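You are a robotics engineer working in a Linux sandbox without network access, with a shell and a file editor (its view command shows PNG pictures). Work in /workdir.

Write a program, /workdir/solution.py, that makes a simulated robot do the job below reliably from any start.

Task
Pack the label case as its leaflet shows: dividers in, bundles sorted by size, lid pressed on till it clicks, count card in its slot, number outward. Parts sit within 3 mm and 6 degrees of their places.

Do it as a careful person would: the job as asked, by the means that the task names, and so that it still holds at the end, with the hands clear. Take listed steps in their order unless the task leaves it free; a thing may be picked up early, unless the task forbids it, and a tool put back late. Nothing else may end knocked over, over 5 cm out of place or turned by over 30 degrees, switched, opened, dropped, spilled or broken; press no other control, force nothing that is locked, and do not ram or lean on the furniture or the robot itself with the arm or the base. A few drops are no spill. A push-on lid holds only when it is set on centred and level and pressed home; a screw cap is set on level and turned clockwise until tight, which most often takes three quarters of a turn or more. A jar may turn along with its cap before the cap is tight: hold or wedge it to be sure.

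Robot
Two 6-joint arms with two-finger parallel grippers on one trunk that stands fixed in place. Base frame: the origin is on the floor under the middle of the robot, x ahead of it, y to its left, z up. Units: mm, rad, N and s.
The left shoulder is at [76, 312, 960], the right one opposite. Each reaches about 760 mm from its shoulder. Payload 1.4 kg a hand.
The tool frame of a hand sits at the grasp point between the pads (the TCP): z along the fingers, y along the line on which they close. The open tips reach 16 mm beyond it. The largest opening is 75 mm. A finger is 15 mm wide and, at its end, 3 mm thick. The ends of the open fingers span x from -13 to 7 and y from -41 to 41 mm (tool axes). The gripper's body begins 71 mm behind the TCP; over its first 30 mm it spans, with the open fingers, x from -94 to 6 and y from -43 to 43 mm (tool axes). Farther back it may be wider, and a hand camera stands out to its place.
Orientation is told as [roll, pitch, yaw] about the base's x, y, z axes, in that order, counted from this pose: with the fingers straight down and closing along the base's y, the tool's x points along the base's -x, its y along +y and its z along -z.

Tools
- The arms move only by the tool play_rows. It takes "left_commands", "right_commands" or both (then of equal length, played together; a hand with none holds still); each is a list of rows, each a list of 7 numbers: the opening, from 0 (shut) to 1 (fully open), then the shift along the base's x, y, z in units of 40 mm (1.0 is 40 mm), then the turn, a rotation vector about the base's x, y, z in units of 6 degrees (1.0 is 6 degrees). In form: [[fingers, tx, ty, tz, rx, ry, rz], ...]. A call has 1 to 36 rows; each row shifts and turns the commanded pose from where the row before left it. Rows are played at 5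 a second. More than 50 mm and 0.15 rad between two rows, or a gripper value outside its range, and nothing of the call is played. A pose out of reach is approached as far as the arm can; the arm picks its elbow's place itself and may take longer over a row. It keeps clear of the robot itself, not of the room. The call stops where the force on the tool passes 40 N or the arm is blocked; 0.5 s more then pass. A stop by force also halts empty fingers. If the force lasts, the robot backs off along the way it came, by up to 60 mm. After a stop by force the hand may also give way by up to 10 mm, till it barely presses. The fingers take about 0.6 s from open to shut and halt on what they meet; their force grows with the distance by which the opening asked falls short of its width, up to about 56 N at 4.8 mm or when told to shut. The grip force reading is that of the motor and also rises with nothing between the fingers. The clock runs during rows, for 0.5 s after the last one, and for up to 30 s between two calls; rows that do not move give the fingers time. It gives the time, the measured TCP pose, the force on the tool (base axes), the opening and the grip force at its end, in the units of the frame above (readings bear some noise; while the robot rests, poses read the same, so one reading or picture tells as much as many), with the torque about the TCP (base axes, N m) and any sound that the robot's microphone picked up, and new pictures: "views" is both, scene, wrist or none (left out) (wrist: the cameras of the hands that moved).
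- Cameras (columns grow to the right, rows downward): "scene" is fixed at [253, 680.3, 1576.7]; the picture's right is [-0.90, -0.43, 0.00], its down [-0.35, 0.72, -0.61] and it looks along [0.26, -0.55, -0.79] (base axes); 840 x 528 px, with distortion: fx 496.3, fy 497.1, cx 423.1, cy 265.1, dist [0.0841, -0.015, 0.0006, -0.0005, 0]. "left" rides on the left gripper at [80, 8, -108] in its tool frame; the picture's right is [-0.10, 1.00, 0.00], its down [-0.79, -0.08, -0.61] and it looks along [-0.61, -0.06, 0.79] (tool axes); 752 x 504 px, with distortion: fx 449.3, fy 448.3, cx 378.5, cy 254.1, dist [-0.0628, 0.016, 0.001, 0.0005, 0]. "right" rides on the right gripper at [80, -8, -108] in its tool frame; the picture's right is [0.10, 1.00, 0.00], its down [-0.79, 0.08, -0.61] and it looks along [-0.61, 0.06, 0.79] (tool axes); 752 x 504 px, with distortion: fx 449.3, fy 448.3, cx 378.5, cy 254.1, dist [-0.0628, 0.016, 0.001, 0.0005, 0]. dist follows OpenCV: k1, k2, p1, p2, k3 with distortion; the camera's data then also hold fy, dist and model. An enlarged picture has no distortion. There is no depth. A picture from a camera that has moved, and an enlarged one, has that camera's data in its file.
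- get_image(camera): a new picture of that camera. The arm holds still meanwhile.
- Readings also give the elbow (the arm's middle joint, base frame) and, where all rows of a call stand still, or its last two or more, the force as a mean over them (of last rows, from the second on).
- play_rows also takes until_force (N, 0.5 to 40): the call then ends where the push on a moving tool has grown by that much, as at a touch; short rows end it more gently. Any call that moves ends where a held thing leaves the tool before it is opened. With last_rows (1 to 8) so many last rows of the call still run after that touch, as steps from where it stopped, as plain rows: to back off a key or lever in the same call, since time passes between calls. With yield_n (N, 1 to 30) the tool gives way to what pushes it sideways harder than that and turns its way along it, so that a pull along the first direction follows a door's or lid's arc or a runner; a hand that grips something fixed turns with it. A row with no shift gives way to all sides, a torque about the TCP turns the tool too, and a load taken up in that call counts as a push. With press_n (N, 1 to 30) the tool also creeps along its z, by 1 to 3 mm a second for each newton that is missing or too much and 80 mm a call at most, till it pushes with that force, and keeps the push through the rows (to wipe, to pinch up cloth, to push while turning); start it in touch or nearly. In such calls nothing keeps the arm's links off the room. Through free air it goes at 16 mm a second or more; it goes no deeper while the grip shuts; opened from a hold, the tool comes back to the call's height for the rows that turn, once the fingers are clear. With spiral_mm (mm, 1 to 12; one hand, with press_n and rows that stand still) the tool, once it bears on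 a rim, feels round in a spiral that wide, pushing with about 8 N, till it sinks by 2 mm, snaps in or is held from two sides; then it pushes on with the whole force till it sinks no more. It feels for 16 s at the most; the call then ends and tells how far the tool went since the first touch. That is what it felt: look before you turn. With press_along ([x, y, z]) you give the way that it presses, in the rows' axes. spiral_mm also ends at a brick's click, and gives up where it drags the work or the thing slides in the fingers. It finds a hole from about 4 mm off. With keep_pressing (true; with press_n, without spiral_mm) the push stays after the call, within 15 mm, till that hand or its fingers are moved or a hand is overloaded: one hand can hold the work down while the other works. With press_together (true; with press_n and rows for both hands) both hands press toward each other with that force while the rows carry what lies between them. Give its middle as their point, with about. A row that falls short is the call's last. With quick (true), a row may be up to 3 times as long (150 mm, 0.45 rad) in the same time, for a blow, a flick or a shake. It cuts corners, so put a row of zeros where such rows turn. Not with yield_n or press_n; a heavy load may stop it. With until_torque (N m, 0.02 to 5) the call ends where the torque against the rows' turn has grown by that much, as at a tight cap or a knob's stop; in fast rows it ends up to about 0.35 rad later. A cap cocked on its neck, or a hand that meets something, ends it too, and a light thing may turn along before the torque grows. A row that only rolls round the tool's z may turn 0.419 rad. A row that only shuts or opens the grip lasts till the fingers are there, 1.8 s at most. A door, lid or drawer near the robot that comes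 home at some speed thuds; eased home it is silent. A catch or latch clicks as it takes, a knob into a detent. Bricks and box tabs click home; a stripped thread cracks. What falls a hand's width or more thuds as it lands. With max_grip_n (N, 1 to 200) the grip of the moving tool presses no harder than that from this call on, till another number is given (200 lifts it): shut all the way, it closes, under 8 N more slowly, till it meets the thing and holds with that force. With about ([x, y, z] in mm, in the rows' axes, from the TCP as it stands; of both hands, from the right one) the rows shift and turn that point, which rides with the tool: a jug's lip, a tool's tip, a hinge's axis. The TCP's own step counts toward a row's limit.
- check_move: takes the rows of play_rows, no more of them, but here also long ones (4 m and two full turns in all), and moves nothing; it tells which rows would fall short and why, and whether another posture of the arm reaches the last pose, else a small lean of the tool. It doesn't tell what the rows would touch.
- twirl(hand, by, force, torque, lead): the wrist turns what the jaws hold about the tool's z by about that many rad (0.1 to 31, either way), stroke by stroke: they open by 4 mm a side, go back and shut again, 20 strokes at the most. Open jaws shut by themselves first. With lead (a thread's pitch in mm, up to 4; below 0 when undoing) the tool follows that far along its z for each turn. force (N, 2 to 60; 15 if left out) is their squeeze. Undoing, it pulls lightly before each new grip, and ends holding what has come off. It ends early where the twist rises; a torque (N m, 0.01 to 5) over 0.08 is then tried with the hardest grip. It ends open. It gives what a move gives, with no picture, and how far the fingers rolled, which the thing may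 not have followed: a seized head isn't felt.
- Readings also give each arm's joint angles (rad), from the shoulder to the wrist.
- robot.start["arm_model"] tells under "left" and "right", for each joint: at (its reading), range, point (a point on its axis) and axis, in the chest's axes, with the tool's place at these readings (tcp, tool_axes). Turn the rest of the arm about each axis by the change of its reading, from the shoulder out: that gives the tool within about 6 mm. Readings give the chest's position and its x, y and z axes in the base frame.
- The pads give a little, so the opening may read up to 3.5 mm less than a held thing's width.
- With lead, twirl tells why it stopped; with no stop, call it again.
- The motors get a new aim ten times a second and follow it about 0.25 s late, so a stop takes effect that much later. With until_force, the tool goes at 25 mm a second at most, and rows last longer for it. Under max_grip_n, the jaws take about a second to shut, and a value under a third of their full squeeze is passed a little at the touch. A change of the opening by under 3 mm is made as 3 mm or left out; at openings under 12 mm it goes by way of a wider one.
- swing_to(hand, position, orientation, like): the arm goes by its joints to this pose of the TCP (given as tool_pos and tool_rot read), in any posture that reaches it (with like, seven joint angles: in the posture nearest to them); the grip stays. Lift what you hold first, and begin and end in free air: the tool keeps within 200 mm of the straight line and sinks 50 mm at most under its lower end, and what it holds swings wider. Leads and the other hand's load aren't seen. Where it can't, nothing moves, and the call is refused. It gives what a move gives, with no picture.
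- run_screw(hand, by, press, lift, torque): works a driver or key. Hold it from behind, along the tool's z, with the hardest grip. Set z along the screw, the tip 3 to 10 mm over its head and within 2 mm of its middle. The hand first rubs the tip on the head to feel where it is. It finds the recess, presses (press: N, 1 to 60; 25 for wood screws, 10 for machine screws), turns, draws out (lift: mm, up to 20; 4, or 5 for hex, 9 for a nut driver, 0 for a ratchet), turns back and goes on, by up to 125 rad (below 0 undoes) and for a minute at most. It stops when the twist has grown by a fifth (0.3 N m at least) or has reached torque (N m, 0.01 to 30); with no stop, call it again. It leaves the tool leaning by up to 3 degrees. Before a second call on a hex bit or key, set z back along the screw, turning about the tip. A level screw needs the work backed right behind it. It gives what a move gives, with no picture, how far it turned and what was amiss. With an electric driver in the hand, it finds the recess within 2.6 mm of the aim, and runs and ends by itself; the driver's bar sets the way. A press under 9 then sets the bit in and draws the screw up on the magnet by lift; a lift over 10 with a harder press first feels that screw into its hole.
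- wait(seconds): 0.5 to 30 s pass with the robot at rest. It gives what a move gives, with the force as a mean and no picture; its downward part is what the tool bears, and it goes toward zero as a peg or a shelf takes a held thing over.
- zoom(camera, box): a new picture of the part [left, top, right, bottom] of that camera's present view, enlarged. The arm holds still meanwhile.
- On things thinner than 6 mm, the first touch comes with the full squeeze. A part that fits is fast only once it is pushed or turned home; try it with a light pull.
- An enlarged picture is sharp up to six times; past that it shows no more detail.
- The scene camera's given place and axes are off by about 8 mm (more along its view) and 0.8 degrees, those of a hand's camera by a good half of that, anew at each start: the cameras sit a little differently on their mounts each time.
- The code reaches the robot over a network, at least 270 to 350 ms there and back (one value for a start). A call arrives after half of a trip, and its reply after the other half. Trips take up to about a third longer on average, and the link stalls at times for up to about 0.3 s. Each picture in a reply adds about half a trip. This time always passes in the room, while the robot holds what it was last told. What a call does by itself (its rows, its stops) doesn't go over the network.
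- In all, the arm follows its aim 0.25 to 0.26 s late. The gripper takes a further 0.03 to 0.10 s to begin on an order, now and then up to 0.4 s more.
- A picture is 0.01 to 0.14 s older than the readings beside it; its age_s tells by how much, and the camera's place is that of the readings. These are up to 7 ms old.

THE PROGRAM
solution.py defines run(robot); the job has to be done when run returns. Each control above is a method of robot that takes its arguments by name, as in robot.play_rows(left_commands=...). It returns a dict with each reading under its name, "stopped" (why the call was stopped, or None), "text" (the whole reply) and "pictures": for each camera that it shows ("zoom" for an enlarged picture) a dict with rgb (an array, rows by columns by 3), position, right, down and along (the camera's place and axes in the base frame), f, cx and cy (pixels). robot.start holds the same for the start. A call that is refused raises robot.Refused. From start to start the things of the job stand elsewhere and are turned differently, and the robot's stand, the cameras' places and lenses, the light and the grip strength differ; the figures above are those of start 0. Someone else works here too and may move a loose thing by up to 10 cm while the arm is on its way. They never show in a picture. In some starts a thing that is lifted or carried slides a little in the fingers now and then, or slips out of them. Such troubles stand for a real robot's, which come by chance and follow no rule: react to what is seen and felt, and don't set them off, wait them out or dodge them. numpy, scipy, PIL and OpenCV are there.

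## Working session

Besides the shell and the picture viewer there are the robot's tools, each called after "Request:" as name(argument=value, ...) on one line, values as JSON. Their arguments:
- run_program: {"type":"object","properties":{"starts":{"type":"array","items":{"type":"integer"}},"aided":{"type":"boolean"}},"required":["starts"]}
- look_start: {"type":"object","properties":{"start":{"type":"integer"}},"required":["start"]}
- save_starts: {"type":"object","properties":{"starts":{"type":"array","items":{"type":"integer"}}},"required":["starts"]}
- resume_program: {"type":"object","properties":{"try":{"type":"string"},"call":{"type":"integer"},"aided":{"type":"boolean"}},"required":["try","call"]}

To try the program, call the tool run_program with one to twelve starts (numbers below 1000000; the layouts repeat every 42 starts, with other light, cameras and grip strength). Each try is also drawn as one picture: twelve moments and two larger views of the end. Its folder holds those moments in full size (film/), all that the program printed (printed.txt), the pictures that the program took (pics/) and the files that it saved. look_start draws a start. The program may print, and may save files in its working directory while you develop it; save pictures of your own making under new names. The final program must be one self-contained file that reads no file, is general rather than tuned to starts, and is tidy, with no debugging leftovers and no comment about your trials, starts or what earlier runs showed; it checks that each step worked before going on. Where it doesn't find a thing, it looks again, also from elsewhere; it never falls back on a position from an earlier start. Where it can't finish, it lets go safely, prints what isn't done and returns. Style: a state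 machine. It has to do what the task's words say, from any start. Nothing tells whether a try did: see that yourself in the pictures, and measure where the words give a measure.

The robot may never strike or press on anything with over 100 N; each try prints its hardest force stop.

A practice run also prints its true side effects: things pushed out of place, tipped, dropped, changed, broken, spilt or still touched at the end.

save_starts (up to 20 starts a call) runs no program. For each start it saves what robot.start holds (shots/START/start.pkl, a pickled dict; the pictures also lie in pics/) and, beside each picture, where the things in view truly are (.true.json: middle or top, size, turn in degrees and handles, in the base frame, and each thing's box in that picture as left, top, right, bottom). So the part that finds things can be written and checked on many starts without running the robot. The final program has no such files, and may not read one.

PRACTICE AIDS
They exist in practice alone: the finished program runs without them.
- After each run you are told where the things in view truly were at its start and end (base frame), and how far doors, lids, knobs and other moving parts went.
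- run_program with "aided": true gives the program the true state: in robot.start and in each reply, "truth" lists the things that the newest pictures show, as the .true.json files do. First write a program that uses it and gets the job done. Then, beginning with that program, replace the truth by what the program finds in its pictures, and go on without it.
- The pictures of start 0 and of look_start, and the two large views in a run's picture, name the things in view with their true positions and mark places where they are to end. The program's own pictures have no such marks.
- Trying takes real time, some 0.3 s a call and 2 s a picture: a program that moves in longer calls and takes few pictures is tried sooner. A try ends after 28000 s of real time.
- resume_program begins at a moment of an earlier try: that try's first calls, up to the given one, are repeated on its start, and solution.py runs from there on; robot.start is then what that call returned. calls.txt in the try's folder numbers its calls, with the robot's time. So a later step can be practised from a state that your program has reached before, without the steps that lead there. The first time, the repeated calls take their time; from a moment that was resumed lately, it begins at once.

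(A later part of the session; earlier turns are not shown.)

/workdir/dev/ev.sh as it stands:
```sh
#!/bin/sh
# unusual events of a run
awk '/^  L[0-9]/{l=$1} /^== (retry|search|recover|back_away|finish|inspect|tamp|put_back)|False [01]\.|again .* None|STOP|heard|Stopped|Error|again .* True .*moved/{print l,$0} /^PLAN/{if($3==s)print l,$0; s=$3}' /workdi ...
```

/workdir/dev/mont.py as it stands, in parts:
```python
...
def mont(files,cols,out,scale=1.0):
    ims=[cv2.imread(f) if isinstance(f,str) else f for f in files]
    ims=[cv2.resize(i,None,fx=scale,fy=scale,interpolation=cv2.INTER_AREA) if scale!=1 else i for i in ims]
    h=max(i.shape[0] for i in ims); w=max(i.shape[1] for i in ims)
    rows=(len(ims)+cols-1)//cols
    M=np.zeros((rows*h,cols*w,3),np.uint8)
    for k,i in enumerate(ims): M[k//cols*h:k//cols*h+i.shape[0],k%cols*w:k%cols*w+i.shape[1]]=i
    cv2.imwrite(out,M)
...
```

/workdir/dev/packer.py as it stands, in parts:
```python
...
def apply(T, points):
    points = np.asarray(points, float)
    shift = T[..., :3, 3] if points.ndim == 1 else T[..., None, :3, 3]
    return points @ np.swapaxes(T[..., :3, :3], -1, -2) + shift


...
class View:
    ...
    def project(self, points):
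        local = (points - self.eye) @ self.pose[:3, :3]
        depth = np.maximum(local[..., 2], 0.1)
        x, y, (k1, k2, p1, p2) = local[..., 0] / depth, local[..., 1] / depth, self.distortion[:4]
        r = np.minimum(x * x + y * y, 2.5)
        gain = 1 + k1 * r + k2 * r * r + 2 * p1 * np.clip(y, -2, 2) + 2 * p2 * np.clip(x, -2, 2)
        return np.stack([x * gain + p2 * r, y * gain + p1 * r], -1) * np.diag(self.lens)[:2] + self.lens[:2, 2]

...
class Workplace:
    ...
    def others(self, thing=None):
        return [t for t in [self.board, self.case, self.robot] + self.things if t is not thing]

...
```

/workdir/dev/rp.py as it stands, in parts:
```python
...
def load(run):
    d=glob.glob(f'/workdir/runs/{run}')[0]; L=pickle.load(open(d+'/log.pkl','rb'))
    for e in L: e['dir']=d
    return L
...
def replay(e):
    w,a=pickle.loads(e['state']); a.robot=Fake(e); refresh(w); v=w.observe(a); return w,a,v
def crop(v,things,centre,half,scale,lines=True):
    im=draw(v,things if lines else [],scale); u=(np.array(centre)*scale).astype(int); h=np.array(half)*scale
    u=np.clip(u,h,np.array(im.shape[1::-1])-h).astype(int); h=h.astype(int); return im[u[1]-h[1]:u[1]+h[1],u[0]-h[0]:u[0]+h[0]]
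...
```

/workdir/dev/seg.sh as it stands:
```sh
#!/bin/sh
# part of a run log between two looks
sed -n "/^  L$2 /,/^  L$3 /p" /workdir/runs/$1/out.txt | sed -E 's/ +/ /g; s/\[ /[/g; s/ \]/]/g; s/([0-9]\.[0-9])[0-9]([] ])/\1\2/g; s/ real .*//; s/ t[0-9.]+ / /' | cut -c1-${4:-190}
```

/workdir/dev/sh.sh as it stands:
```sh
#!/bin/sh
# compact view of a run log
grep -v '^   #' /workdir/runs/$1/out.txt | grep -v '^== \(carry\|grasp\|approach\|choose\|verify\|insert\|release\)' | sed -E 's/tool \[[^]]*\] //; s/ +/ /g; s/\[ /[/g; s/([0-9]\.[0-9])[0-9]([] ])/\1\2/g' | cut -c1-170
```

View /workdir/pics/m1.png

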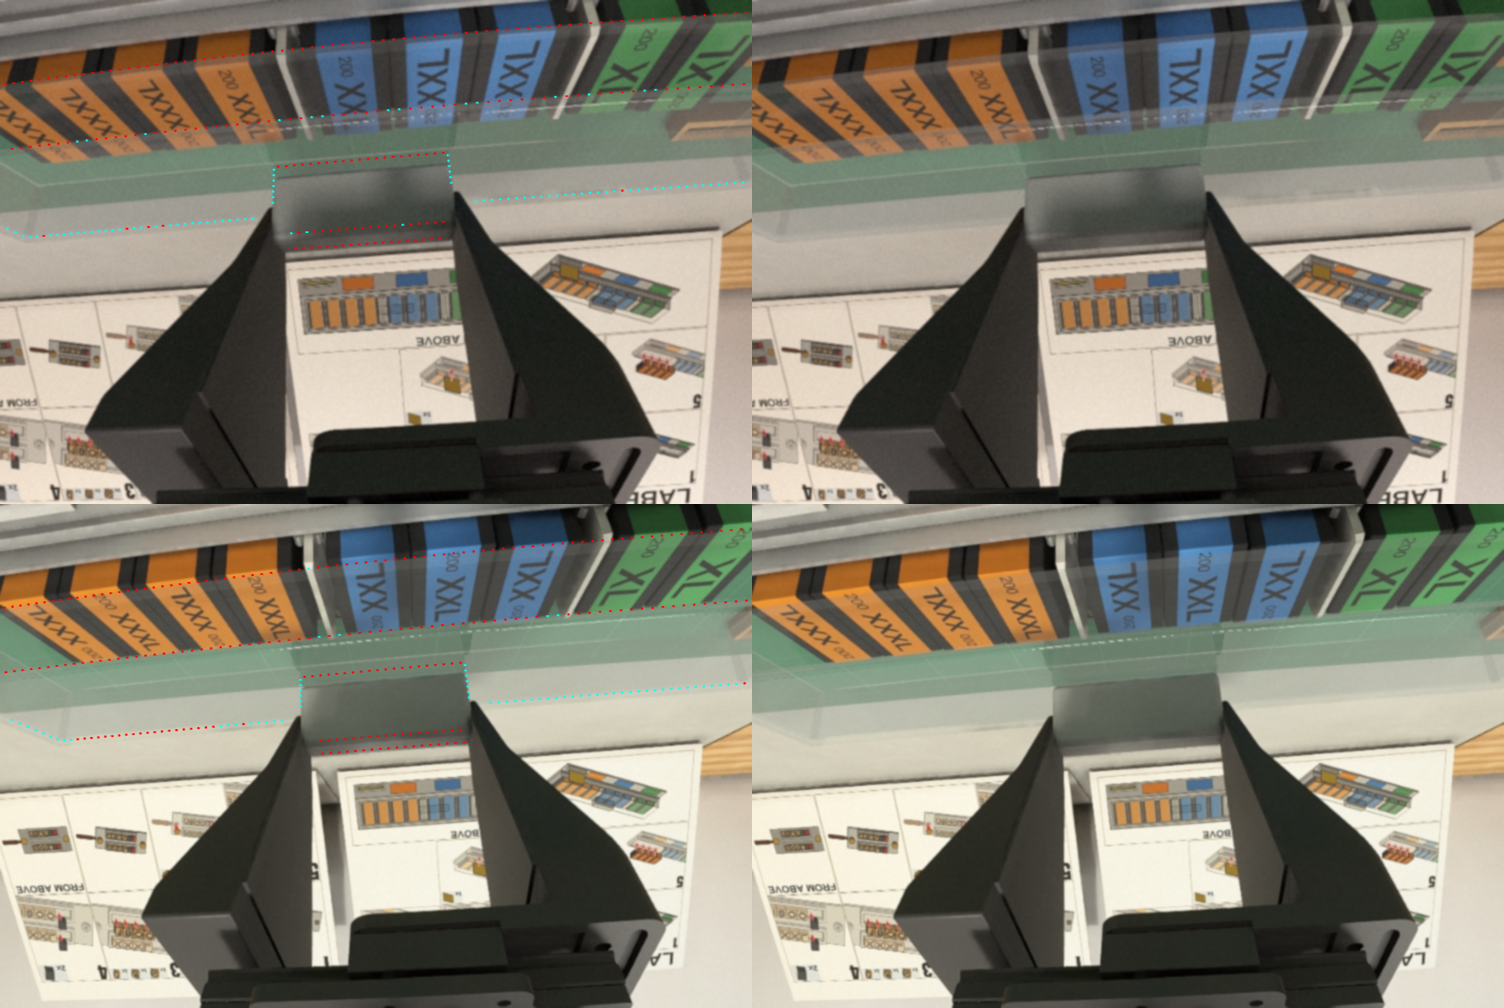

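```bash
cd /workdir && for r in 131 138; do echo "=== $r"; sh dev/sh.sh 023_start$r | awk '/^PLAN step 0 divider/{f=1} /^PLAN step 2/{exit} f' | cut -c1-175; done
```

```text
=== 131
PLAN step 0 divider at [-33. 245. 13.] left w 2.4 gap 7.0 pack cost 10.9 grip [0. -39. 0.] skew 20 target [-0. -20. 17.] [0. 0. -0.]
 L11 #37 lag 0.7 case [-30.1 19.4] 0.6 b0.58/502 c0.00/0
 again divider True 0.92/60 at [-32.6 245. 13. ] [0. 0. 90.] moved [0. 0. 0.] [0. 0. 0.] ERR [0. 0. 0.]
 L12 #46 lag 0.4 case [-29.4 19.4] 0.5 b0.99/69 c0.98/467 h0.61/64 h0.66/68 off [-0. 3.9 38.0] [0.3 -0.9 0.4] slide [2.2 0.7 1.9] 0.1 ERR [-1.7 0.2 0. ]
 L13 #48 lag 0.1 case [-29.5 19.0] 0.5 b1.00/67 c0.96/655 h0.57/65 h0.57/67 off [-0.7 1.3 16.6] [-0.0 0.0 -0.4 ] slide [2.3 0.6 1.9] 0.1 ERR [-1.5 0.3 0.7]
 L14 #50 lag -0.3 case [-29.6 18.2] 0.4 b1.00/67 c0.98/642 h0.51/65 h0.56/66 off [0.0 2.2 16.8] [0.2 -0.0 -0.1] slide [2.1 0.5 1.8] 0.1 ERR [-1.8 -0.7 0.8]
 L15 #52 lag -0.7 case [-29.6 17.9] 0.4 b1.00/66 c0.97/658 h0.49/65 h0.55/64 off [-1.1 0.2 15.6] [0.3 0.0 -0.4] slide [2.0 0.5 1.8] 0.1 ERR [-1. -1. 0.6]
 L16 #58 lag 4.9 case [-29.5 18.6] 0.4 b1.00/64 c0.95/615 h0.19/52 h0.22/55 off [-0.1 -1.2 7.4 ] [0.2 -0.4 -0.1] slide [2.2 -0.1 1.9] 0.1 ERR [-1.9 -1.8 0.4]
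 L17 #63 lag -0.8 case [-29.4 18.5 ] 0.5 b1.00/80 c0.88/744
 again divider True 0.46/50 at [-28.5 -0.3 20.8] [1. -2. 4.] moved [0.6 1.3 3.8] [1.5 -2.3 3.2] ERR [-1. 0.7 -2.1]
 L18 #65 lag -0.9 case [-29.3 18.5 ] 0.5 b1.00/79 c0.88/815
 again divider True 0.47/76 at [-28.1 -2.9 16.6] [0. 0. 2.] moved [0.3 -2.5 -4.2 ] [-1.4 2.3 -1.6] ERR [-0.6 -1.9 -6.3]
PLAN step 1 divider at [22. 245. 13.] left w 46.2 gap 7.0 relay cost 21.1 grip [0. -42. -90.] skew 0 target [-33. 245. 13.] [0. 0. 90.]
 L19 #67 lag -0.8 case [-30.1 18.8] 0.1 b0.92/191 c0.95/80
 again divider True 0.65/46 at [22.4 245. 13. ] [0. 0. 90.] moved [0. 0. 0.] [0. 0. 0.] ERR [0. 0. 0.]
 L20 #75 lag -0.8 case [-30.6 19.9] 0.4 b0.01/225 c0.35/165 b0.84/238 c0.90/204 h0.73/62 h0.72/61 off [-10.0 -3.4 22.1] [-0.0 1.7 -0.0] slide [0.1 0.0 -0.5 ] 0.0 ERR [-2.
== set_down #75 real 218 cpu 24
 L21 #77 lag 1.4 case [-39.9 19.6] 0.3 b0.19/174 c0.30/200 b0.58/151 c0.89/157 h0.64/61 h0.64/61 off [-1.4 0.2 27.0] [-0.2 -2.4 -0.3] slide [-0. 0.0 -0.4] 0.0 ERR [-10.4 
 L22 #79 lag 1.3 case [-35.2 21.6] -0.0 b0.57/161 c0.96/153 h0.60/62 h0.67/61 off [9.5 1.2 17.3] [0.0 0.6 -0.2] slide [0.3 0.0 -0.5 ] 0.1 ERR [-1.5 -0.8 0.4]
 L23 #81 lag -1.3 case [-31.6 20.1] 0.2 b0.96/195 c0.90/179 h0.60/45 h0.60/45 off [-0.0 0.7 13.5 ] [0.0 0.5 -0.1] slide [0.2 0.0 -0.5 ] 0.1 ERR [-1. -0.3 0.5]
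 L24 #83 lag -0.8 case [-31.4 20.4] 0.3 b0.95/193 c0.91/178 h0.66/47 h0.57/46 off [-0.2 0.5 14.7] [0.0 0.4 -0.1] slide [0.2 -0. -0.4] 0.1 ERR [-0.3 -0.4 -0.2]
 L25 #88 lag 4.4 case [-31.5 20.6] 0.4 b0.96/208 c0.91/201 h0.17/36 h0.53/34 off [3.1 0.0 8.9] [0.2 -0.8 -0.2] slide [0.6 0.0 -0.3] 0.1 ERR [1.2 0.1 -1.1]
== retry #88 real 244 cpu 25
 L26 #91 lag -0.4 case [-30.4 19.6 ] 0.4 b0.63/229 c0.88/172 h0.48/61 h0.48/62 off [-0.1 -0.3 30.2] [0.0 -0.1 -0.2] slide [0.6 0. -0.5] 0.1 ERR [0.9 -0.4 -0.8]
== set_down #91 real 251 cpu 26
 L27 #93 lag 1.7 case [-31.2 19.9] 0.3 b0.98/134 c0.89/178 h0.50/60 h0.72/61 off [0.1 -0.3 19.3] [0.1 -0.2 -0.3] slide [0.1 -0.0 -0.8] 0.1 ERR [0.2 -0.4 0.4]
 L28 #95 lag 1.1 case [-31.2 20.1] 0.3 b0.97/156 c0.90/178 h0.43/61 h0.52/46 off [-0.3 -0.0 16.4] [0.0 -0.1 -0. ] slide [1.0 -0.0 -0.2] 0.1 ERR [0.7 -0. -0.6]
 L29 #102 lag 4.2 case [-32.0 20.8] 0.3 b0.94/236 c0.93/201 h0.00/30 h0.26/31 off [2.7 0.1 3.9] [0.1 -0.8 0.0] slide [0.6 0. -0.3] 0.1 ERR [0.8 0.2 -1. ]
 L30 #107 lag 1.3 case [-30.0 19.1] 0.4 b0.68/406 c0.89/286
 again divider True 1.00/38 at [-32.6 245. 13. ] [0. 0. 90.] moved [-2.7 -0.1 0. ] [-0. -0. -0.1] ERR [0. 0. 0.]
PLAN step 1 divider at [-33. 245. 13.] left w 2.4 gap 7.0 pack cost 10.1 grip [0. -33. 0.] skew 20 target [0. 77. 17.] [0. 0. -0.]
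 L31 #109 lag -0.2 case [-30.0 19.1] 0.4 b0.48/611 c0.00/0
 again divider True 0.87/60 at [-32.6 245. 13. ] [0. 0. 90.] moved [0. 0. 0.] [0. 0. 0.] ERR [0. 0. 0.]
 L32 #117 lag 1.1 case [-29.7 19.2 ] 0.5 b0.59/228 c0.94/418 h0.19/75 h0.22/77 off [-0.2 1.7 34.2] [0.1 -0.4 0.3] slide [2.7 -0.1 3.5] 0.3 ERR [0.8 -1.5 0.3]
 L33 #119 lag 1.3 case [-29.6 19.1] 0.6 b0.58/209 c0.94/492 h0.16/76 h0.22/79 off [-1.0 0.7 19.2] [0.1 -0.3 0.1] slide [2.7 -0.1 3.5] 0.3 ERR [0.1 -1.5 0.2]
 L34 #126 lag 0.6 case [-29.4 19.1] 0.6 b0.61/174 c0.93/572 h0.35/51 h0.40/53 off [-0.6 -1.2 2.0] [-0.1 0. -0.3] slide [2.7 -0.2 3.5] 0.3 ERR [0.6 -1.5 1. ]
 L35 #131 lag 0.7 case [-29.5 19.2 ] 0.6 b0.88/93 c0.86/782
 again divider True 0.80/50 at [-31. 95.8 17. ] [-0. -0. 1.] moved [-0.5 0.0 -0. ] [-0.1 -0. 0.6] ERR [0.6 -0.2 -0. ]
=== 138
PLAN step 0 divider at [-33. 245. 13.] left w 2.4 gap 7.0 relay cost 16.7 grip [0. -33. 0.] skew 20 target [-52. 78. 17.] [0. 0. 1.]
 L14 #56 lag 2.5 case [-51.4 0.9] 0.6 b0.70/523 c0.00/0
 again divider True 0.91/64 at [-32.6 245. 13. ] [0. 0. 90.] moved [0. 0. 0.] [0. 0. 0.] ERR [0. 0. 0.]
 L15 #66 lag 1.6 case [-50.8 1.0] 0.7 b0.88/150 c0.94/417 h0.35/75 h0.37/75 off [-0.5 1.1 33.5] [-0.2 -0.1 0.4] slide [2.3 0.0 3.6] -0.0 ERR [-0.2 -1.3 1.5]
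== set_down #66 real 201 cpu 23
 L16 #68 lag 1.8 case [-50.7 1. ] 0.7 b0.91/127 c0.96/478 h0.27/75 h0.26/76 off [0.5 0.7 18.8] [-0.4 -0.3 0.3] slide [2.3 0.0 3.6] -0.0 ERR [0.8 -0.7 0.9]
 L17 #70 lag 0.2 case [-50.6 1.0] 0.7 b0.90/125 c0.98/497 h0.21/75 h0.23/75 off [-0.0 -0.4 15.9] [0.1 0.1 -0.0] slide [2.3 0.0 3.6] -0.0 ERR [0.2 -0.9 0.9]
 L18 #76 lag 1.4 case [-50.5 1.1] 0.8 b0.88/112 c0.99/547 h0.42/53 h0.41/54 off [0.6 -0.7 2.6] [0.0 0.0 -0.0] slide [2.3 0.0 3.6] -0.0 ERR [0.9 -0.1 1.7]
 L19 #81 lag 0.2 case [-51.1 1.0] 0.6 b0.92/92 c0.91/641
 again divider True 0.74/47 at [-51.5 77.5 16.9] [-0. 0. -1.] moved [0.5 0.7 -0.0] [-0.1 0.1 -1.1] ERR [1.1 -0.5 -0. ]
PLAN step 0 divider at [-52. 78. 17.] left w 2.4 gap 7.0 pack cost 3.4 grip [0. -42. 0.] skew 0 target [-0. -20. 17.] [0. 0. -0.]
 L20 #83 lag 2.2 case [-50.8 0.9] 0.5 b0.90/115 c0.97/391
 again divider True 0.54/101 at [-51.0 77.3 16.9] [0. -0. 1.] moved [-0. -0.0 -0. ] [0.2 -0.2 2.1] ERR [1.6 -0.6 -0. ]
 L21 #89 lag 0.7 case [-50.7 1.1] 0.8 b1.00/72 c0.97/459 h0.67/54 h0.73/59 off [-0.5 -0.9 31.9] [0.3 0.0 0.1] slide [0.3 0.1 -0.1] -0.0 ERR [2.6 -1.9 -0.1]
 L22 #91 lag 0.5 case [-50.7 2.1] 0.8 b1.00/69 c0.97/550 h0.56/55 h0.60/57 off [-1.5 -1.4 17.6] [-0.1 -0.0 -0.3] slide [0.2 0.1 -0.1] -0.1 ERR [2.6 -0.5 -0.3]
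 L23 #93 lag 0.0 case [-50.7 2.6] 0.8 b1.00/67 c0.97/556 h0.49/55 h0.55/60 off [-0.7 -0.3 17. ] [-0.1 -0.0 -0.0] slide [0.2 0.0 -0.1] -0.1 ERR [2.4 0.1 0. ]
 L24 #100 lag 2.4 case [-50.6 2.0] 0.8 b1.00/66 c0.92/547 h0.15/26 h0.22/37 off [0.5 0.0 2.3] [-0.3 -0.2 -0.1] slide [0.2 -0.0 -0.1] -0.1 ERR [1.9 -1.2 0.3]
 L25 #105 lag 0.6 case [-51.0 1.7] 0.8 b0.99/77 c0.86/633
 again divider True 0.77/52 at [-51.2 -18.4 16.9] [-0. -0. 1.] moved [-0.4 0.0 -0.0] [-0.1 -0. -0. ] ERR [0.3 -1.4 -0. ]
PLAN step 1 divider at [22. 245. 13.] left w 46.2 gap 7.0 relay cost 22.6 grip [0. -45. -90.] skew 0 target [-33. 245. 13.] [0. 0. 90.]
 L26 #107 lag 1.4 case [-51.0 1.7] 0.8 b0.91/165 c0.00/0
 again divider True 0.62/48 at [22.4 245. 13. ] [0. 0. 90.] moved [0. 0. 0.] [0. 0. 0.] ERR [0. 0. 0.]
 L27 #113 lag 0.6 case [-49.8 0.7] 0.5 b0.55/239 c1.00/80 h0.69/64 h0.69/64 off [0.2 0.1 33.9 ] [-0.1 -0.1 -0.0] slide [-0.7 0.1 -0.1] -0.1 ERR [-0.8 0.1 0.9]
== set_down #113 real 302 cpu 27
 L28 #115 lag 0.6 case [-49.1 0.2] 0.6 b0.99/108 c0.92/86 h0.55/47 h0.60/47 off [-0.6 0.1 16.7] [-0.1 0.0 -0.0] slide [-0.4 0.1 -0.0] -0.0 ERR [-1.6 0.1 0.8]
 L29 #120 lag 4.7 case [-47.6 -0.3 ] 0.8 b0.95/186 c0.87/76 h0.44/34 h0.47/34 off [3.1 0.1 10.2] [0.1 -0.6 0.4] slide [-0.6 -0.0 -0.3] -0.0 ERR [0.1 0.2 0.3]
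== retry #120 real 317 cpu 28
 L30 #123 lag -1.6 case [-49.3 0.1] 0.5 b1.00/126 c0.96/83 h0.72/64 h0.97/65 off [-0.9 -1.5 28.0] [0.2 0.4 0.3] slide [-0.2 0.0 -0.5] 0.0 ERR [-1. -0.6 0. ]
== set_down #123 real 325 cpu 28
 L31 #125 lag 2.3 case [-49.3 0.3] 0.6 b1.00/88 c0.94/84 h0.73/63 h0.73/64 off [0.5 -1.3 19.7] [0.1 -0.0 0.2] slide [-0.4 0.0 -0.5] -0.0 ERR [-0.4 -0.4 0.8]
 L32 #127 lag 1.5 case [-49.0 0.2] 0.6 b1.00/97 c0.90/84 h0.60/48 h0.48/66 off [0.3 -0.9 18.1] [0.1 -0.1 0.2] slide [-0.5 0.0 -0.4] -0.0 ERR [-0.6 0.1 0.1]
 L33 #129 lag 0.8 case [-48.8 0.1] 0.7 b0.98/104 c0.92/85 h0.58/48 h0.31/45 off [0.1 -0.9 17.2] [0.1 -0.1 0.2 ] slide [-0.5 -0.0 -0.4] -0.0 ERR [0.1 0. 0.2]
 L34 #131 lag 0.4 case [-48.3 -0.1] 0.7 b0.99/116 c0.93/83 h0.61/44 h0.27/44 off [-0.5 -0.1 16.3] [0.1 -0.1 0.2] slide [-0.5 0.0 -0.4] -0.0 ERR [-0.5 -0.1 0.4]
 L35 #139 lag 4.1 case [-46.7 -0.8] 0.8 b0.93/226 c0.82/79 h0.47/32 h0.60/45 off [2.4 -0.0 3.8] [-0.2 -0.4 0.0] slide [-0.7 0. -0.3] -0.0 ERR [0.5 -0. -0.1]
 L36 #144 lag 1.1 case [-51.2 2.5 ] 0.7 b0.66/405 c0.91/190
 again divider True 1.00/37 at [-32.6 245. 13. ] [0. 0. 90.] moved [-2.4 0.0 0. ] [0. 0. -0.1] ERR [0. 0. 0.]
PLAN step 1 divider at [-33. 245. 13.] left w 2.4 gap 7.0 pack cost 11.6 grip [0. -30. 0.] skew 20 target [0. 78. 17.] [-4. 0. 0.]
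 L37 #146 lag 0.4 case [-51.2 2.5 ] 0.7 b0.55/629 c0.00/0
 again divider True 0.83/60 at [-32.6 245. 13. ] [0. 0. 90.] moved [0. 0. 0.] [0. 0. 0.] ERR [0. 0. 0.]
 L38 #155 lag -6.8 case [-51.1 2.4] 0.8 b0.64/187 c0.96/495 h0.61/72 h0.76/74 off [-4.3 4.6 23.6] [0.8 0.7 0.1] slide [2.1 0.4 2.4] 0.1 ERR [2. -1.4 -1.4]
 L39 #157 lag -0.0 case [-51.1 2.4] 0.8 b0.72/144 c0.22/517 c0.40/270 h0.42/72 h0.50/76 off [0.8 -1.3 20.2] [-0.1 0.2 0.0] slide [2.1 0.2 2.4] 0.1 ERR [2.1 -2.3 0.2]
== retry #157 real 405 cpu 31
 L40 #160 lag 0.2 case [-51.1 2.1] 0.9 b0.57/214 c0.81/642 h0.41/70 h0.51/75 off [-110.2 -73.1 73.0] [5.1 7.0 -1.4] slide [2.0 0.4 2.4] 0.1 ERR [2. -0.4 0. ]
 L41 #162 lag -4.7 case [-51.7 2.5] 0.5 b0.07/162 c0.16/305 b0.73/150 c0.97/283 h0.73/75 h0.79/75 off [9.6 -1.9 50.5] [-1.2 -2.8 1.2] slide [2.3 0.3 2.5] 0.1 ERR [2.7 -1.
 L42 #164 lag -0.1 case [-51.1 2.5] 0.8 b0.70/153 c0.97/508 h0.32/72 h0.43/74 off [-4.4 1.5 12.6] [0.1 1. -0.3] slide [2.1 0.2 2.4] 0.1 ERR [2.9 -1.4 -0.3]
 L43 #166 lag -2.5 case [-51.0 2.4] 0.8 b0.71/153 c0.96/509 h0.29/72 h0.47/73 off [-4.2 1.2 12.7] [0.4 0.8 -0.3] slide [2.1 0.3 2.4] 0.1 ERR [3.3 -1.7 -0.3]
 L44 #168 lag -2.1 case [-51.0 2.4] 0.7 b0.68/150 c0.97/510 h0.25/72 h0.41/79 off [-3.1 0.8 13.4] [0.2 0.6 -0.2] slide [2.1 0.2 2.4] 0.1 ERR [3.3 -1.2 0.4]
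 L45 #170 lag -2.5 case [-51.0 2.4] 0.8 b0.70/149 c0.97/513 h0.24/72 h0.33/79 off [-2.8 -0.4 13.1] [-0.1 0.3 -0.4] slide [2.1 0.1 2.4] 0.1 ERR [3.7 -1.5 0.1]
 L46 #172 lag -2.3 case [-51.0 2.5] 0.7 b0.69/150 c0.98/509 h0.25/72 h0.32/75 off [-2.2 -0.5 14.1] [-0.0 0.0 -0.0] slide [2.1 0.2 2.4] 0.1 ERR [3.3 -1.5 0.1]
 L47 #179 lag 1.5 case [-50.9 2.6] 0.7 b0.80/127 c0.96/518 h0.40/48 h0.40/48 off [-0.5 -0.4 2.2] [-0.2 -0.4 0.0] slide [2.1 0.0 2.4] 0.1 ERR [4. -1.3 0.2]
 L48 #184 lag -0.8 case [-51.6 3.3] 0.7 b0.92/90 c0.92/621
 again divider True 0.75/48 at [-52.5 79.4 17. ] [-0. 0. -1.] moved [0.1 -0.5 -0. ] [-0. 0.1 -1.3] ERR [4.1 -0.6 -0. ]
```

```bash
cd /workdir/dev && sh seg.sh 023_start131 11 17 150 | grep '#.* n[0-9]'; python3 - <<'E'
from rp import *
ims=[]
L=load('023_start131')
for i in (15,16,17,18):
    w,a,v=replay(L[i]); u=v.project(apply(w.case.pose,[0,-20,22]))
    ims+=[crop(v,w.others(),u,(62,80),3,l) for l in(False,True)]
mont(ims,4,'/workdir/pics/m1.png')
E
sh ev.sh 023_start138 150 | sed -n 8,40p
```

```text
 #38 l n2 g16 d [4.0 0.5 -4.9] w 16.3 0.0 F [-3.7, 1.4, 0.8] 
 #39 l n4 g16 d [7.6 0.1 -20.8] w 16.3 0.2 F [-3.5, 0.2, 1.3] {'until_force': 15} 
 #40 l n1 g16 d [0.5 -0.1 -0.2] w 16.3 0.0 F [1.6, -0.4, -0.6] {'until_force': 15} 
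 #41 l n2 g0 d [0. 0. 0.] w 3.4 11.4 F [-3.0, 0.7, -1.3] {'max_grip_n': 9} 
 #42 l n5 g0 d [-6.5 0.1 16.2] w 2.4 7.3 F [8.6, -2.2, -3.0] 
 #43 l n5 g0 d [0.0 -0.0 19.9] w 2.4 6.3 F [-0.6, 1.1, -1.0] 
 #44 l n2 g0 d [0. 0. 0.] w 1.7 49.6 F [0.2, -1.2, -0.3] {'max_grip_n': 200} 
 #45 l n15 g0 d [6.4 -236.1 1.8] w 1.7 49.9 F [-1.3, 0.2, 0.2] 
 #47 l n6 g0 d [-0.8 -3.7 -20.4] w 1.7 50.0 F [3.6, -0.7, 0.2] 
 #49 l n1 g0 d [0.0 -0.7 0.3] w 1.7 49.7 F [-2.6, 1.3, 1.1] 
 #51 l n1 g0 d [-0.6 -1.8 -0.1] w 1.7 49.8 F [-2.5, 0.9, 0.8] 
 #53 l n1 g0 d [0.0 -0.2 -3.0] w 1.7 50.1 F [-4.2, 0.8, 0.6] 
 #54 l n1 g0 d [-0.0 0.0 -3.0] w 1.7 50.1 F [-2.6, 0.5, 0.1] 
 #55 l n1 g0 d [-0.0 0.0 -3.0] w 1.7 49.9 F [-1.5, 0.7, 1.2] 
 #56 l n1 g0 d [-0.0 0.0 -3.0] w 1.7 49.8 F [-3.2, 1.2, 3.1] 
 #57 l n1 g0 d [-0.0 0.0 -3.0] w 1.7 50.4 F [-2.2, 0.1, 7.6] 
 #59 l n2 g13 d [0. 0. 0.] w 12.6 0.0 F [-2.8, 1.0, -0.3] 
 #60 l n3 g13 d [-0.3 0.4 14.8] w 12.6 0.2 F [0.8, 0.0, -2.2] 
 #61 l n2 g13 d [-0.3 -0.1 32.2] w 12.6 0.1 F [4.8, -2.9, -1.9] 
 #62 l n10 g75 d [-32.7 35.9 -2.6] w 74.5 0.1 F [-0.9, -0.5, 0.6] 
L81 again xxxl False 0.20/141 at [60 -373 3 ] [90 -0 1] ERR [203 -117 -8]
L82 again xxxl False 0.05/111 at [60 -373 3 ] [90 -0 1] ERR [203 -117 -8]
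L82 PLAN step 5 xxl at [-208 -226 12] left w 27 gap 7 pack cost 2 grip [0 -39 0] skew 0
L97 PLAN step 6 xxl at [-208 -226 14] right w 44 gap 7 relay cost 8 grip [0 -60 90] skew 0
L102 PLAN step 6 xxl at [-208 -226 12] left w 27 gap 7 pack cost 3 grip [0 -39 0] skew 0
L135 PLAN step 9 xxxl at [-271 -103 9] right w 27 gap 7 pack cost 2 grip [0 -36 180] skew 0
L156 == inspect #510 
L166 == retry #536 
L168 == retry #541 
L170 == retry #546 
L172 == retry #551 
L174 == retry #556 
L176 == retry #561 
L178 == retry #566 
L180 == retry #571 
L180 == put_back #572 
L186 PLAN step 11 lid at [-151 -28 12] left w 56 gap 7 pack cost 4 grip [0 -42 0] skew 0
L196 == retry #613 
L202 == retry #626 
L204 == retry #631 
L206 == retry #636 
L208 == retry #641 
L210 == retry #646 
L212 == retry #651 
L214 == retry #656 
L214 == put_back #657 
L218 again lid False 0.28/116 at [-146 -29 12 ] [-0 0 -1] ERR [-5 -1 0]
L219 again lid False 0.24/220 at [-146 -29 12 ] [-0 0 -1] ERR [-5 -1 0]
L220 PLAN step 11 lid at [-139 -29 12] left w 56 gap 7 pack cost 6 grip [0 -42 0] skew 0
L221 #679 t1087 l n10 g0 d [97 25 22] w 0 38  STOP  6 (left hand): the held thing left the tool; the commanded pose is now the measured one EXTRA {'st
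L221 == recover #679 
L221 == search #680 
L222 again cloth False 0.26/68 at [-88 -111 8] [86 -8 97] moved [0 0 0] [0 0 0] 
```

View /workdir/pics/m1.png

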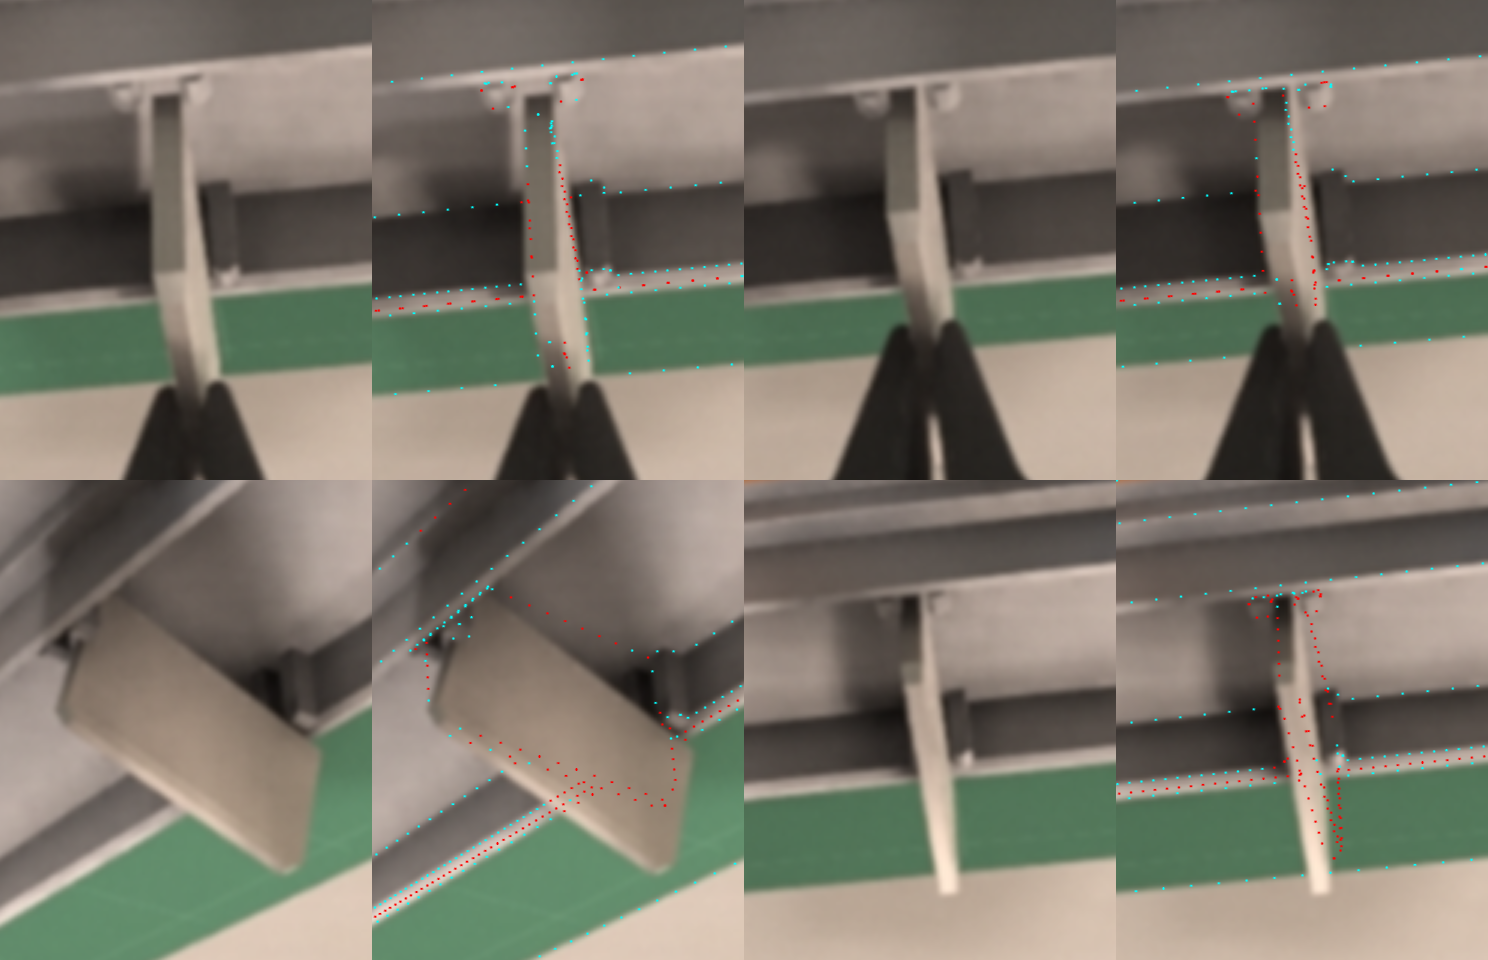

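```bash
cd /workdir/dev && sh seg.sh 023_start138 157 168 180 | grep -v '^== \(carry\|choose\)\|again x' | head -44; sh ev.sh 023_start147 130 | head -30
```

```text
 L157 #513 tool [-157.8 3.7 129.6] lag 0.8 case [-51.7 2.2] 0.6 b0.58/213 c0.82/542
 again divider True 0.68/75 at [-51.5 -17.5 16.9] [0. -0. 1.] moved [-0. 0.3 -0.0] [0. -0. 0.1] ERR [3.1 -1.5 -0.]
 again divider True 0.52/46 at [-52.6 79.1 16.9] [-0. -0. 0.] moved [-0. 0.2 -0.0] [-0. -0.1 -0.4] ERR [3.9 -1.9 -0.]
PLAN step 11 lid at [-159. -25. 12.] left w 56.0 gap 7.0 pack cost 2.3 grip [0. -42. 0.] skew 0 target [0. 0. 20.] [0. 0. 0.]
== approach #513
 #514 l n9 g70 d [-6.8 -26.7 -53.2] w 69.8 0.0 F [2.8, -0.5, -0.9] 
 L158 #515 tool [-165.2 -22.6 80.0] lag 0.0 case [-51.8 1.7] 0.7 b0.82/106 c0.77/465
 again lid True 0.61/189 at [-160.1 -27.2 12.3] [0. -0. -1.] moved [-1.1 -2.0 0.1] [0.3 -0.2 0.] ERR [2.5 -1.2 0.4]
== grasp #515
 #516 l n2 g70 d [-1.8 -4.0 -7.5] w 69.8 0.1 F [2.8, -2.0, -1.2] 
 #517 l n4 g70 d [-0.5 -0.0 -22.1] w 69.8 0.0 F [-0.2, 0.1, 1.7] {'until_force': 15} 
 #518 l n1 g70 d [-0.1 0.0 -0.3] w 69.8 0.0 F [0.4, 0.2, -0.6] {'until_force': 15} 
 #519 l n2 g0 d [0. 0. 0.] w 55.0 53.1 F [-0.3, 0.9, 2.0] {'max_grip_n': 200} 
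 #520 l n4 g0 d [0.4 -0.3 18.5] w 55.0 52.6 F [-0.2, -0.2, -1.6] 
 #521 l n10 g0 d [109.9 25.9 22.7] w 55.0 52.8 F [-7.8, 4.2, 0.3] 
 L159 #522 tool [-60.0 2.1 90.9] lag -0.3 case [-51.8 2.4] 0.7 b1.00/74 c0.85/40 h0.38/186 h0.56/176 off [-4.3 -0.2 33.0] [0.3 -1.4 0.5] slide [2.0 -0.1 -2.4] -1.6 ERR [0.4 -1.8 2.
== insert #522
 #523 l n2 g0 d [4.6 1.4 -4.7] w 55.0 52.5 F [2.4, -1.3, 0.4] 
 L160 #524 tool [-55.6 2.1 87.0] lag 1.0 case [-51.3 3.5] 0.8 b1.00/56 c0.77/48 h0.45/176 h0.50/176 off [-1.4 -1.5 29.0] [0.2 0.2 0.3] slide [2.0 -0.1 -2.4] -1.4 ERR [-0.2 -1. 2.3]
 #525 l n1 g0 d [0.5 1.4 -0.2] w 55.0 52.8 F [-4.9, 1.5, -0.2] 
 L161 #526 tool [-55.0 3.8 86.2] lag 0.4 case [-51.1 3.7] 0.8 b1.00/55 c0.77/47 h0.44/177 h0.47/176 off [-1.0 -0.0 28.2] [0.3 0.2 0.4] slide [2.0 -0.1 -2.4] -1.4 ERR [0.4 -0.3 2.4]
 #527 l n1 g0 d [0.2 -0.0 0.0] w 55.0 53.0 F [2.4, -1.3, -0.9] 
 L162 #528 tool [-55.4 4.8 83.4] lag -1.5 case [-51.2 3.7] 0.8 b1.00/56 c0.75/75 h0.53/175 h0.62/169 off [-10.5 0.4 29.7] [0.2 9.6 0.2] slide [6.1 -0.5 -11.4] 7.6 ERR [-8.2 -0.8 6.
 #529 l n2 g0 d [5.0 -0.0 -5.1] w 55.0 53.4 F [-5.1, 2.8, -1.7] 
 L163 #530 tool [-56.1 7.3 77.1] lag -4.4 case [-51.5 2.5] 0.5 b1.00/71 c0.72/89 h0.52/169 h0.52/169 off [-6.1 3.8 22.5] [0.1 1.9 0.0] slide [6.2 -0.8 -11.1] 7.8 ERR [-8.1 -2.6 4.8
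 #531 l n1 g0 d [-0.0 -1.5 0.5] w 55.0 52.3 F [3.0, -1.7, -0.8] 
 L164 #532 tool [-57.3 5.6 76.4] lag -0.5 case [-51.6 1.4] 0.4 b1.00/71 c0.75/97 h0.55/180 h0.56/183 off [-7.1 3.5 21.9] [0.6 1.5 0.1] slide [6.2 -0.8 -11.2] 7.7 ERR [-9.2 -3. 5.1]
 #533 l n3 g0 d [5.3 -3.0 -7.7] w 55.0 53.2 F [0.0, -0.4, 4.1] 
 L165 #534 tool [-53.3 2.3 71.1] lag 1.0 case [-47.7 1.2] 0.0 b1.00/69 c0.53/143 h0.26/170 h0.42/198 off [-6.2 0.2 17.1] [0.5 -0.2 0.6] slide [6.0 -0.7 -11.7] 7.6 ERR [-9.5 -2.5 4.
 #535 l n2 g0 d [4.7 0.0 -1.0] w 55.0 52.2 F [-8.8, 2.5, 2.4] 
 L166 #536 tool [-49.1 3.1 71.1] lag 1.4 case [-47.7 1.2] 0.0 b1.00/69 c0.42/143 c0.18/222 c0.10/595 c0.08/575 h0.15/169 h0.61/257 off [-7.7 1.5 22.9] [-0.3 -3.1 -0.8] slide [5.1 -
== retry #536
 #537 l n3 g0 d [-1.4 0.9 16.3] w 55.0 52.8 F [-3.7, 1.0, -2.6] 
 #538 l n9 g0 d [-108.6 1.5 49.5] w 55.0 52.6 F [2.8, -0.8, -0.7] 
 L167 #539 tool [-146.1 2.5 133.4] lag 0.1 case [-43.1 -0.1] -0.8 b0.61/192 c0.73/550 h0.26/193 h0.64/199 off [-113.3 1.8 79.5] [-1.1 18.4 1.1] slide [4.2 -0.4 -7.7] 3.5 ERR [-7.9 
 #540 l n7 g0 d [104.6 -3.4 -50.8] w 55.0 53.0 F [-0.4, 0.2, 0.1] 
 L168 #541 tool [-48.3 -0.7 88.2] lag -0.1 case [-43.1 -0.1] -0.8 b0.99/70 c0.59/22 h0.70/263 h0.69/265 off [-4.6 -1.3 32.6] [-0.5 0.8 -0.4] slide [4.3 -0.9 -7.5] 3.8 ERR [-4.1 -0.
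L8 PLAN step 0 divider at [-33 245 13] left w 2 gap 7 pack cost 0 grip [0 -18 0] skew 0
L15 #47 t99 l n1 g16 d [-4 -0 -3] w 15 0  STOP  1 (left hand): the force on the tool passed its limit at 40 N (the readings are fr
L15 == back_away #47 
L15 #48 t101 l n4 g16 d [-1 -0 29] w 15 0  STOP  4 (left hand): the force on the tool passed its limit at 40 N (the readings are f
L16 PLAN step 1 divider at [18 243 13] left w 2 gap 7 pack cost 1 grip [0 -12 180] skew 0
L17 #56 t117 l n1 g16 d [-1 -0 -0] w 15 0  STOP  1 (left hand): the force on the tool passed its limit at 40 N (the readings are f
L17 == back_away #56 
L17 #57 t119 l n4 g16 d [-3 -0 30] w 15 0  STOP  4 (left hand): the force on the tool passed its limit at 40 N (the readings are f
L17 #58 t120 l n16 g75 d [-73 5 100] w 75 0  STOP  4 (left hand): the force on the tool passed its limit at 40 N (the readings are
L17 == back_away #58 
L17 #59 t122 l n4 g75 d [-5 -0 29] w 75 0  STOP  4 (left hand): the force on the tool passed its limit at 40 N (the readings are f
L18 PLAN step 1 divider at [22 245 13] left w 2 gap 7 pack cost 2 grip [0 -27 0] skew 0
L19 #64 t134 l n2 g16 d [9 -0 -0] w 15 0  STOP  2 (left hand): the force on the tool passed its limit at 40 N (the readings are fr
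L19 == back_away #64 
L19 #65 t136 l n4 g16 d [-3 -0 30] w 15 0  STOP  4 (left hand): the force on the tool passed its limit at 40 N (the readings are f
L19 #66 t138 l n17 g75 d [-65 -4 107] w 75 0  STOP  3 (left hand): the force on the tool passed its limit at 40 N (the readings ar
L19 == back_away #66 
L20 PLAN step 1 divider at [22 245 13] left w 2 gap 7 pack cost 2 grip [0 -27 180] skew 6
L24 == retry #85 
L114 == back_away #346 
L114 #348 t524 r n26 g75 d [-66 -32 81] w 74 0  STOP  6 (right hand): the arm was blocked (arm near the robot's body); the command
L114 == back_away #348 
L115 PLAN step 10 xxxl at [-282 44 4] right w 44 gap 7 relay cost 7 grip [-0 80 -90] skew 0
L120 again xxxl False 0.11/107 at [-201 -186 12 ] [0 0 -120] ERR [6 -5 0 ]
L121 PLAN step 10 xxxl at [-208 -181 12] right w 27 gap 7 pack cost 2 grip [0 -30 180] skew 0
L130 == inspect #397 
L138 #425 t655 l n15 g0 d [0 0 0] w 55 56  {'press_n': 26, 'press_along': [0, 0, -1]} EXTRA {'heard': 'snap', 'stops so far': '10,
L144 #452 t695 l n17 g75 d [-32 -5 7] w 75 0  STOP  1 (left hand): the force on the tool passed its limit at 40 N (the readings ar
L144 == back_away #452 
L145 PLAN step 12 card at [-51 -117 24] right w 2 gap 7 pack cost 1 grip [0 15 180] skew 0
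```

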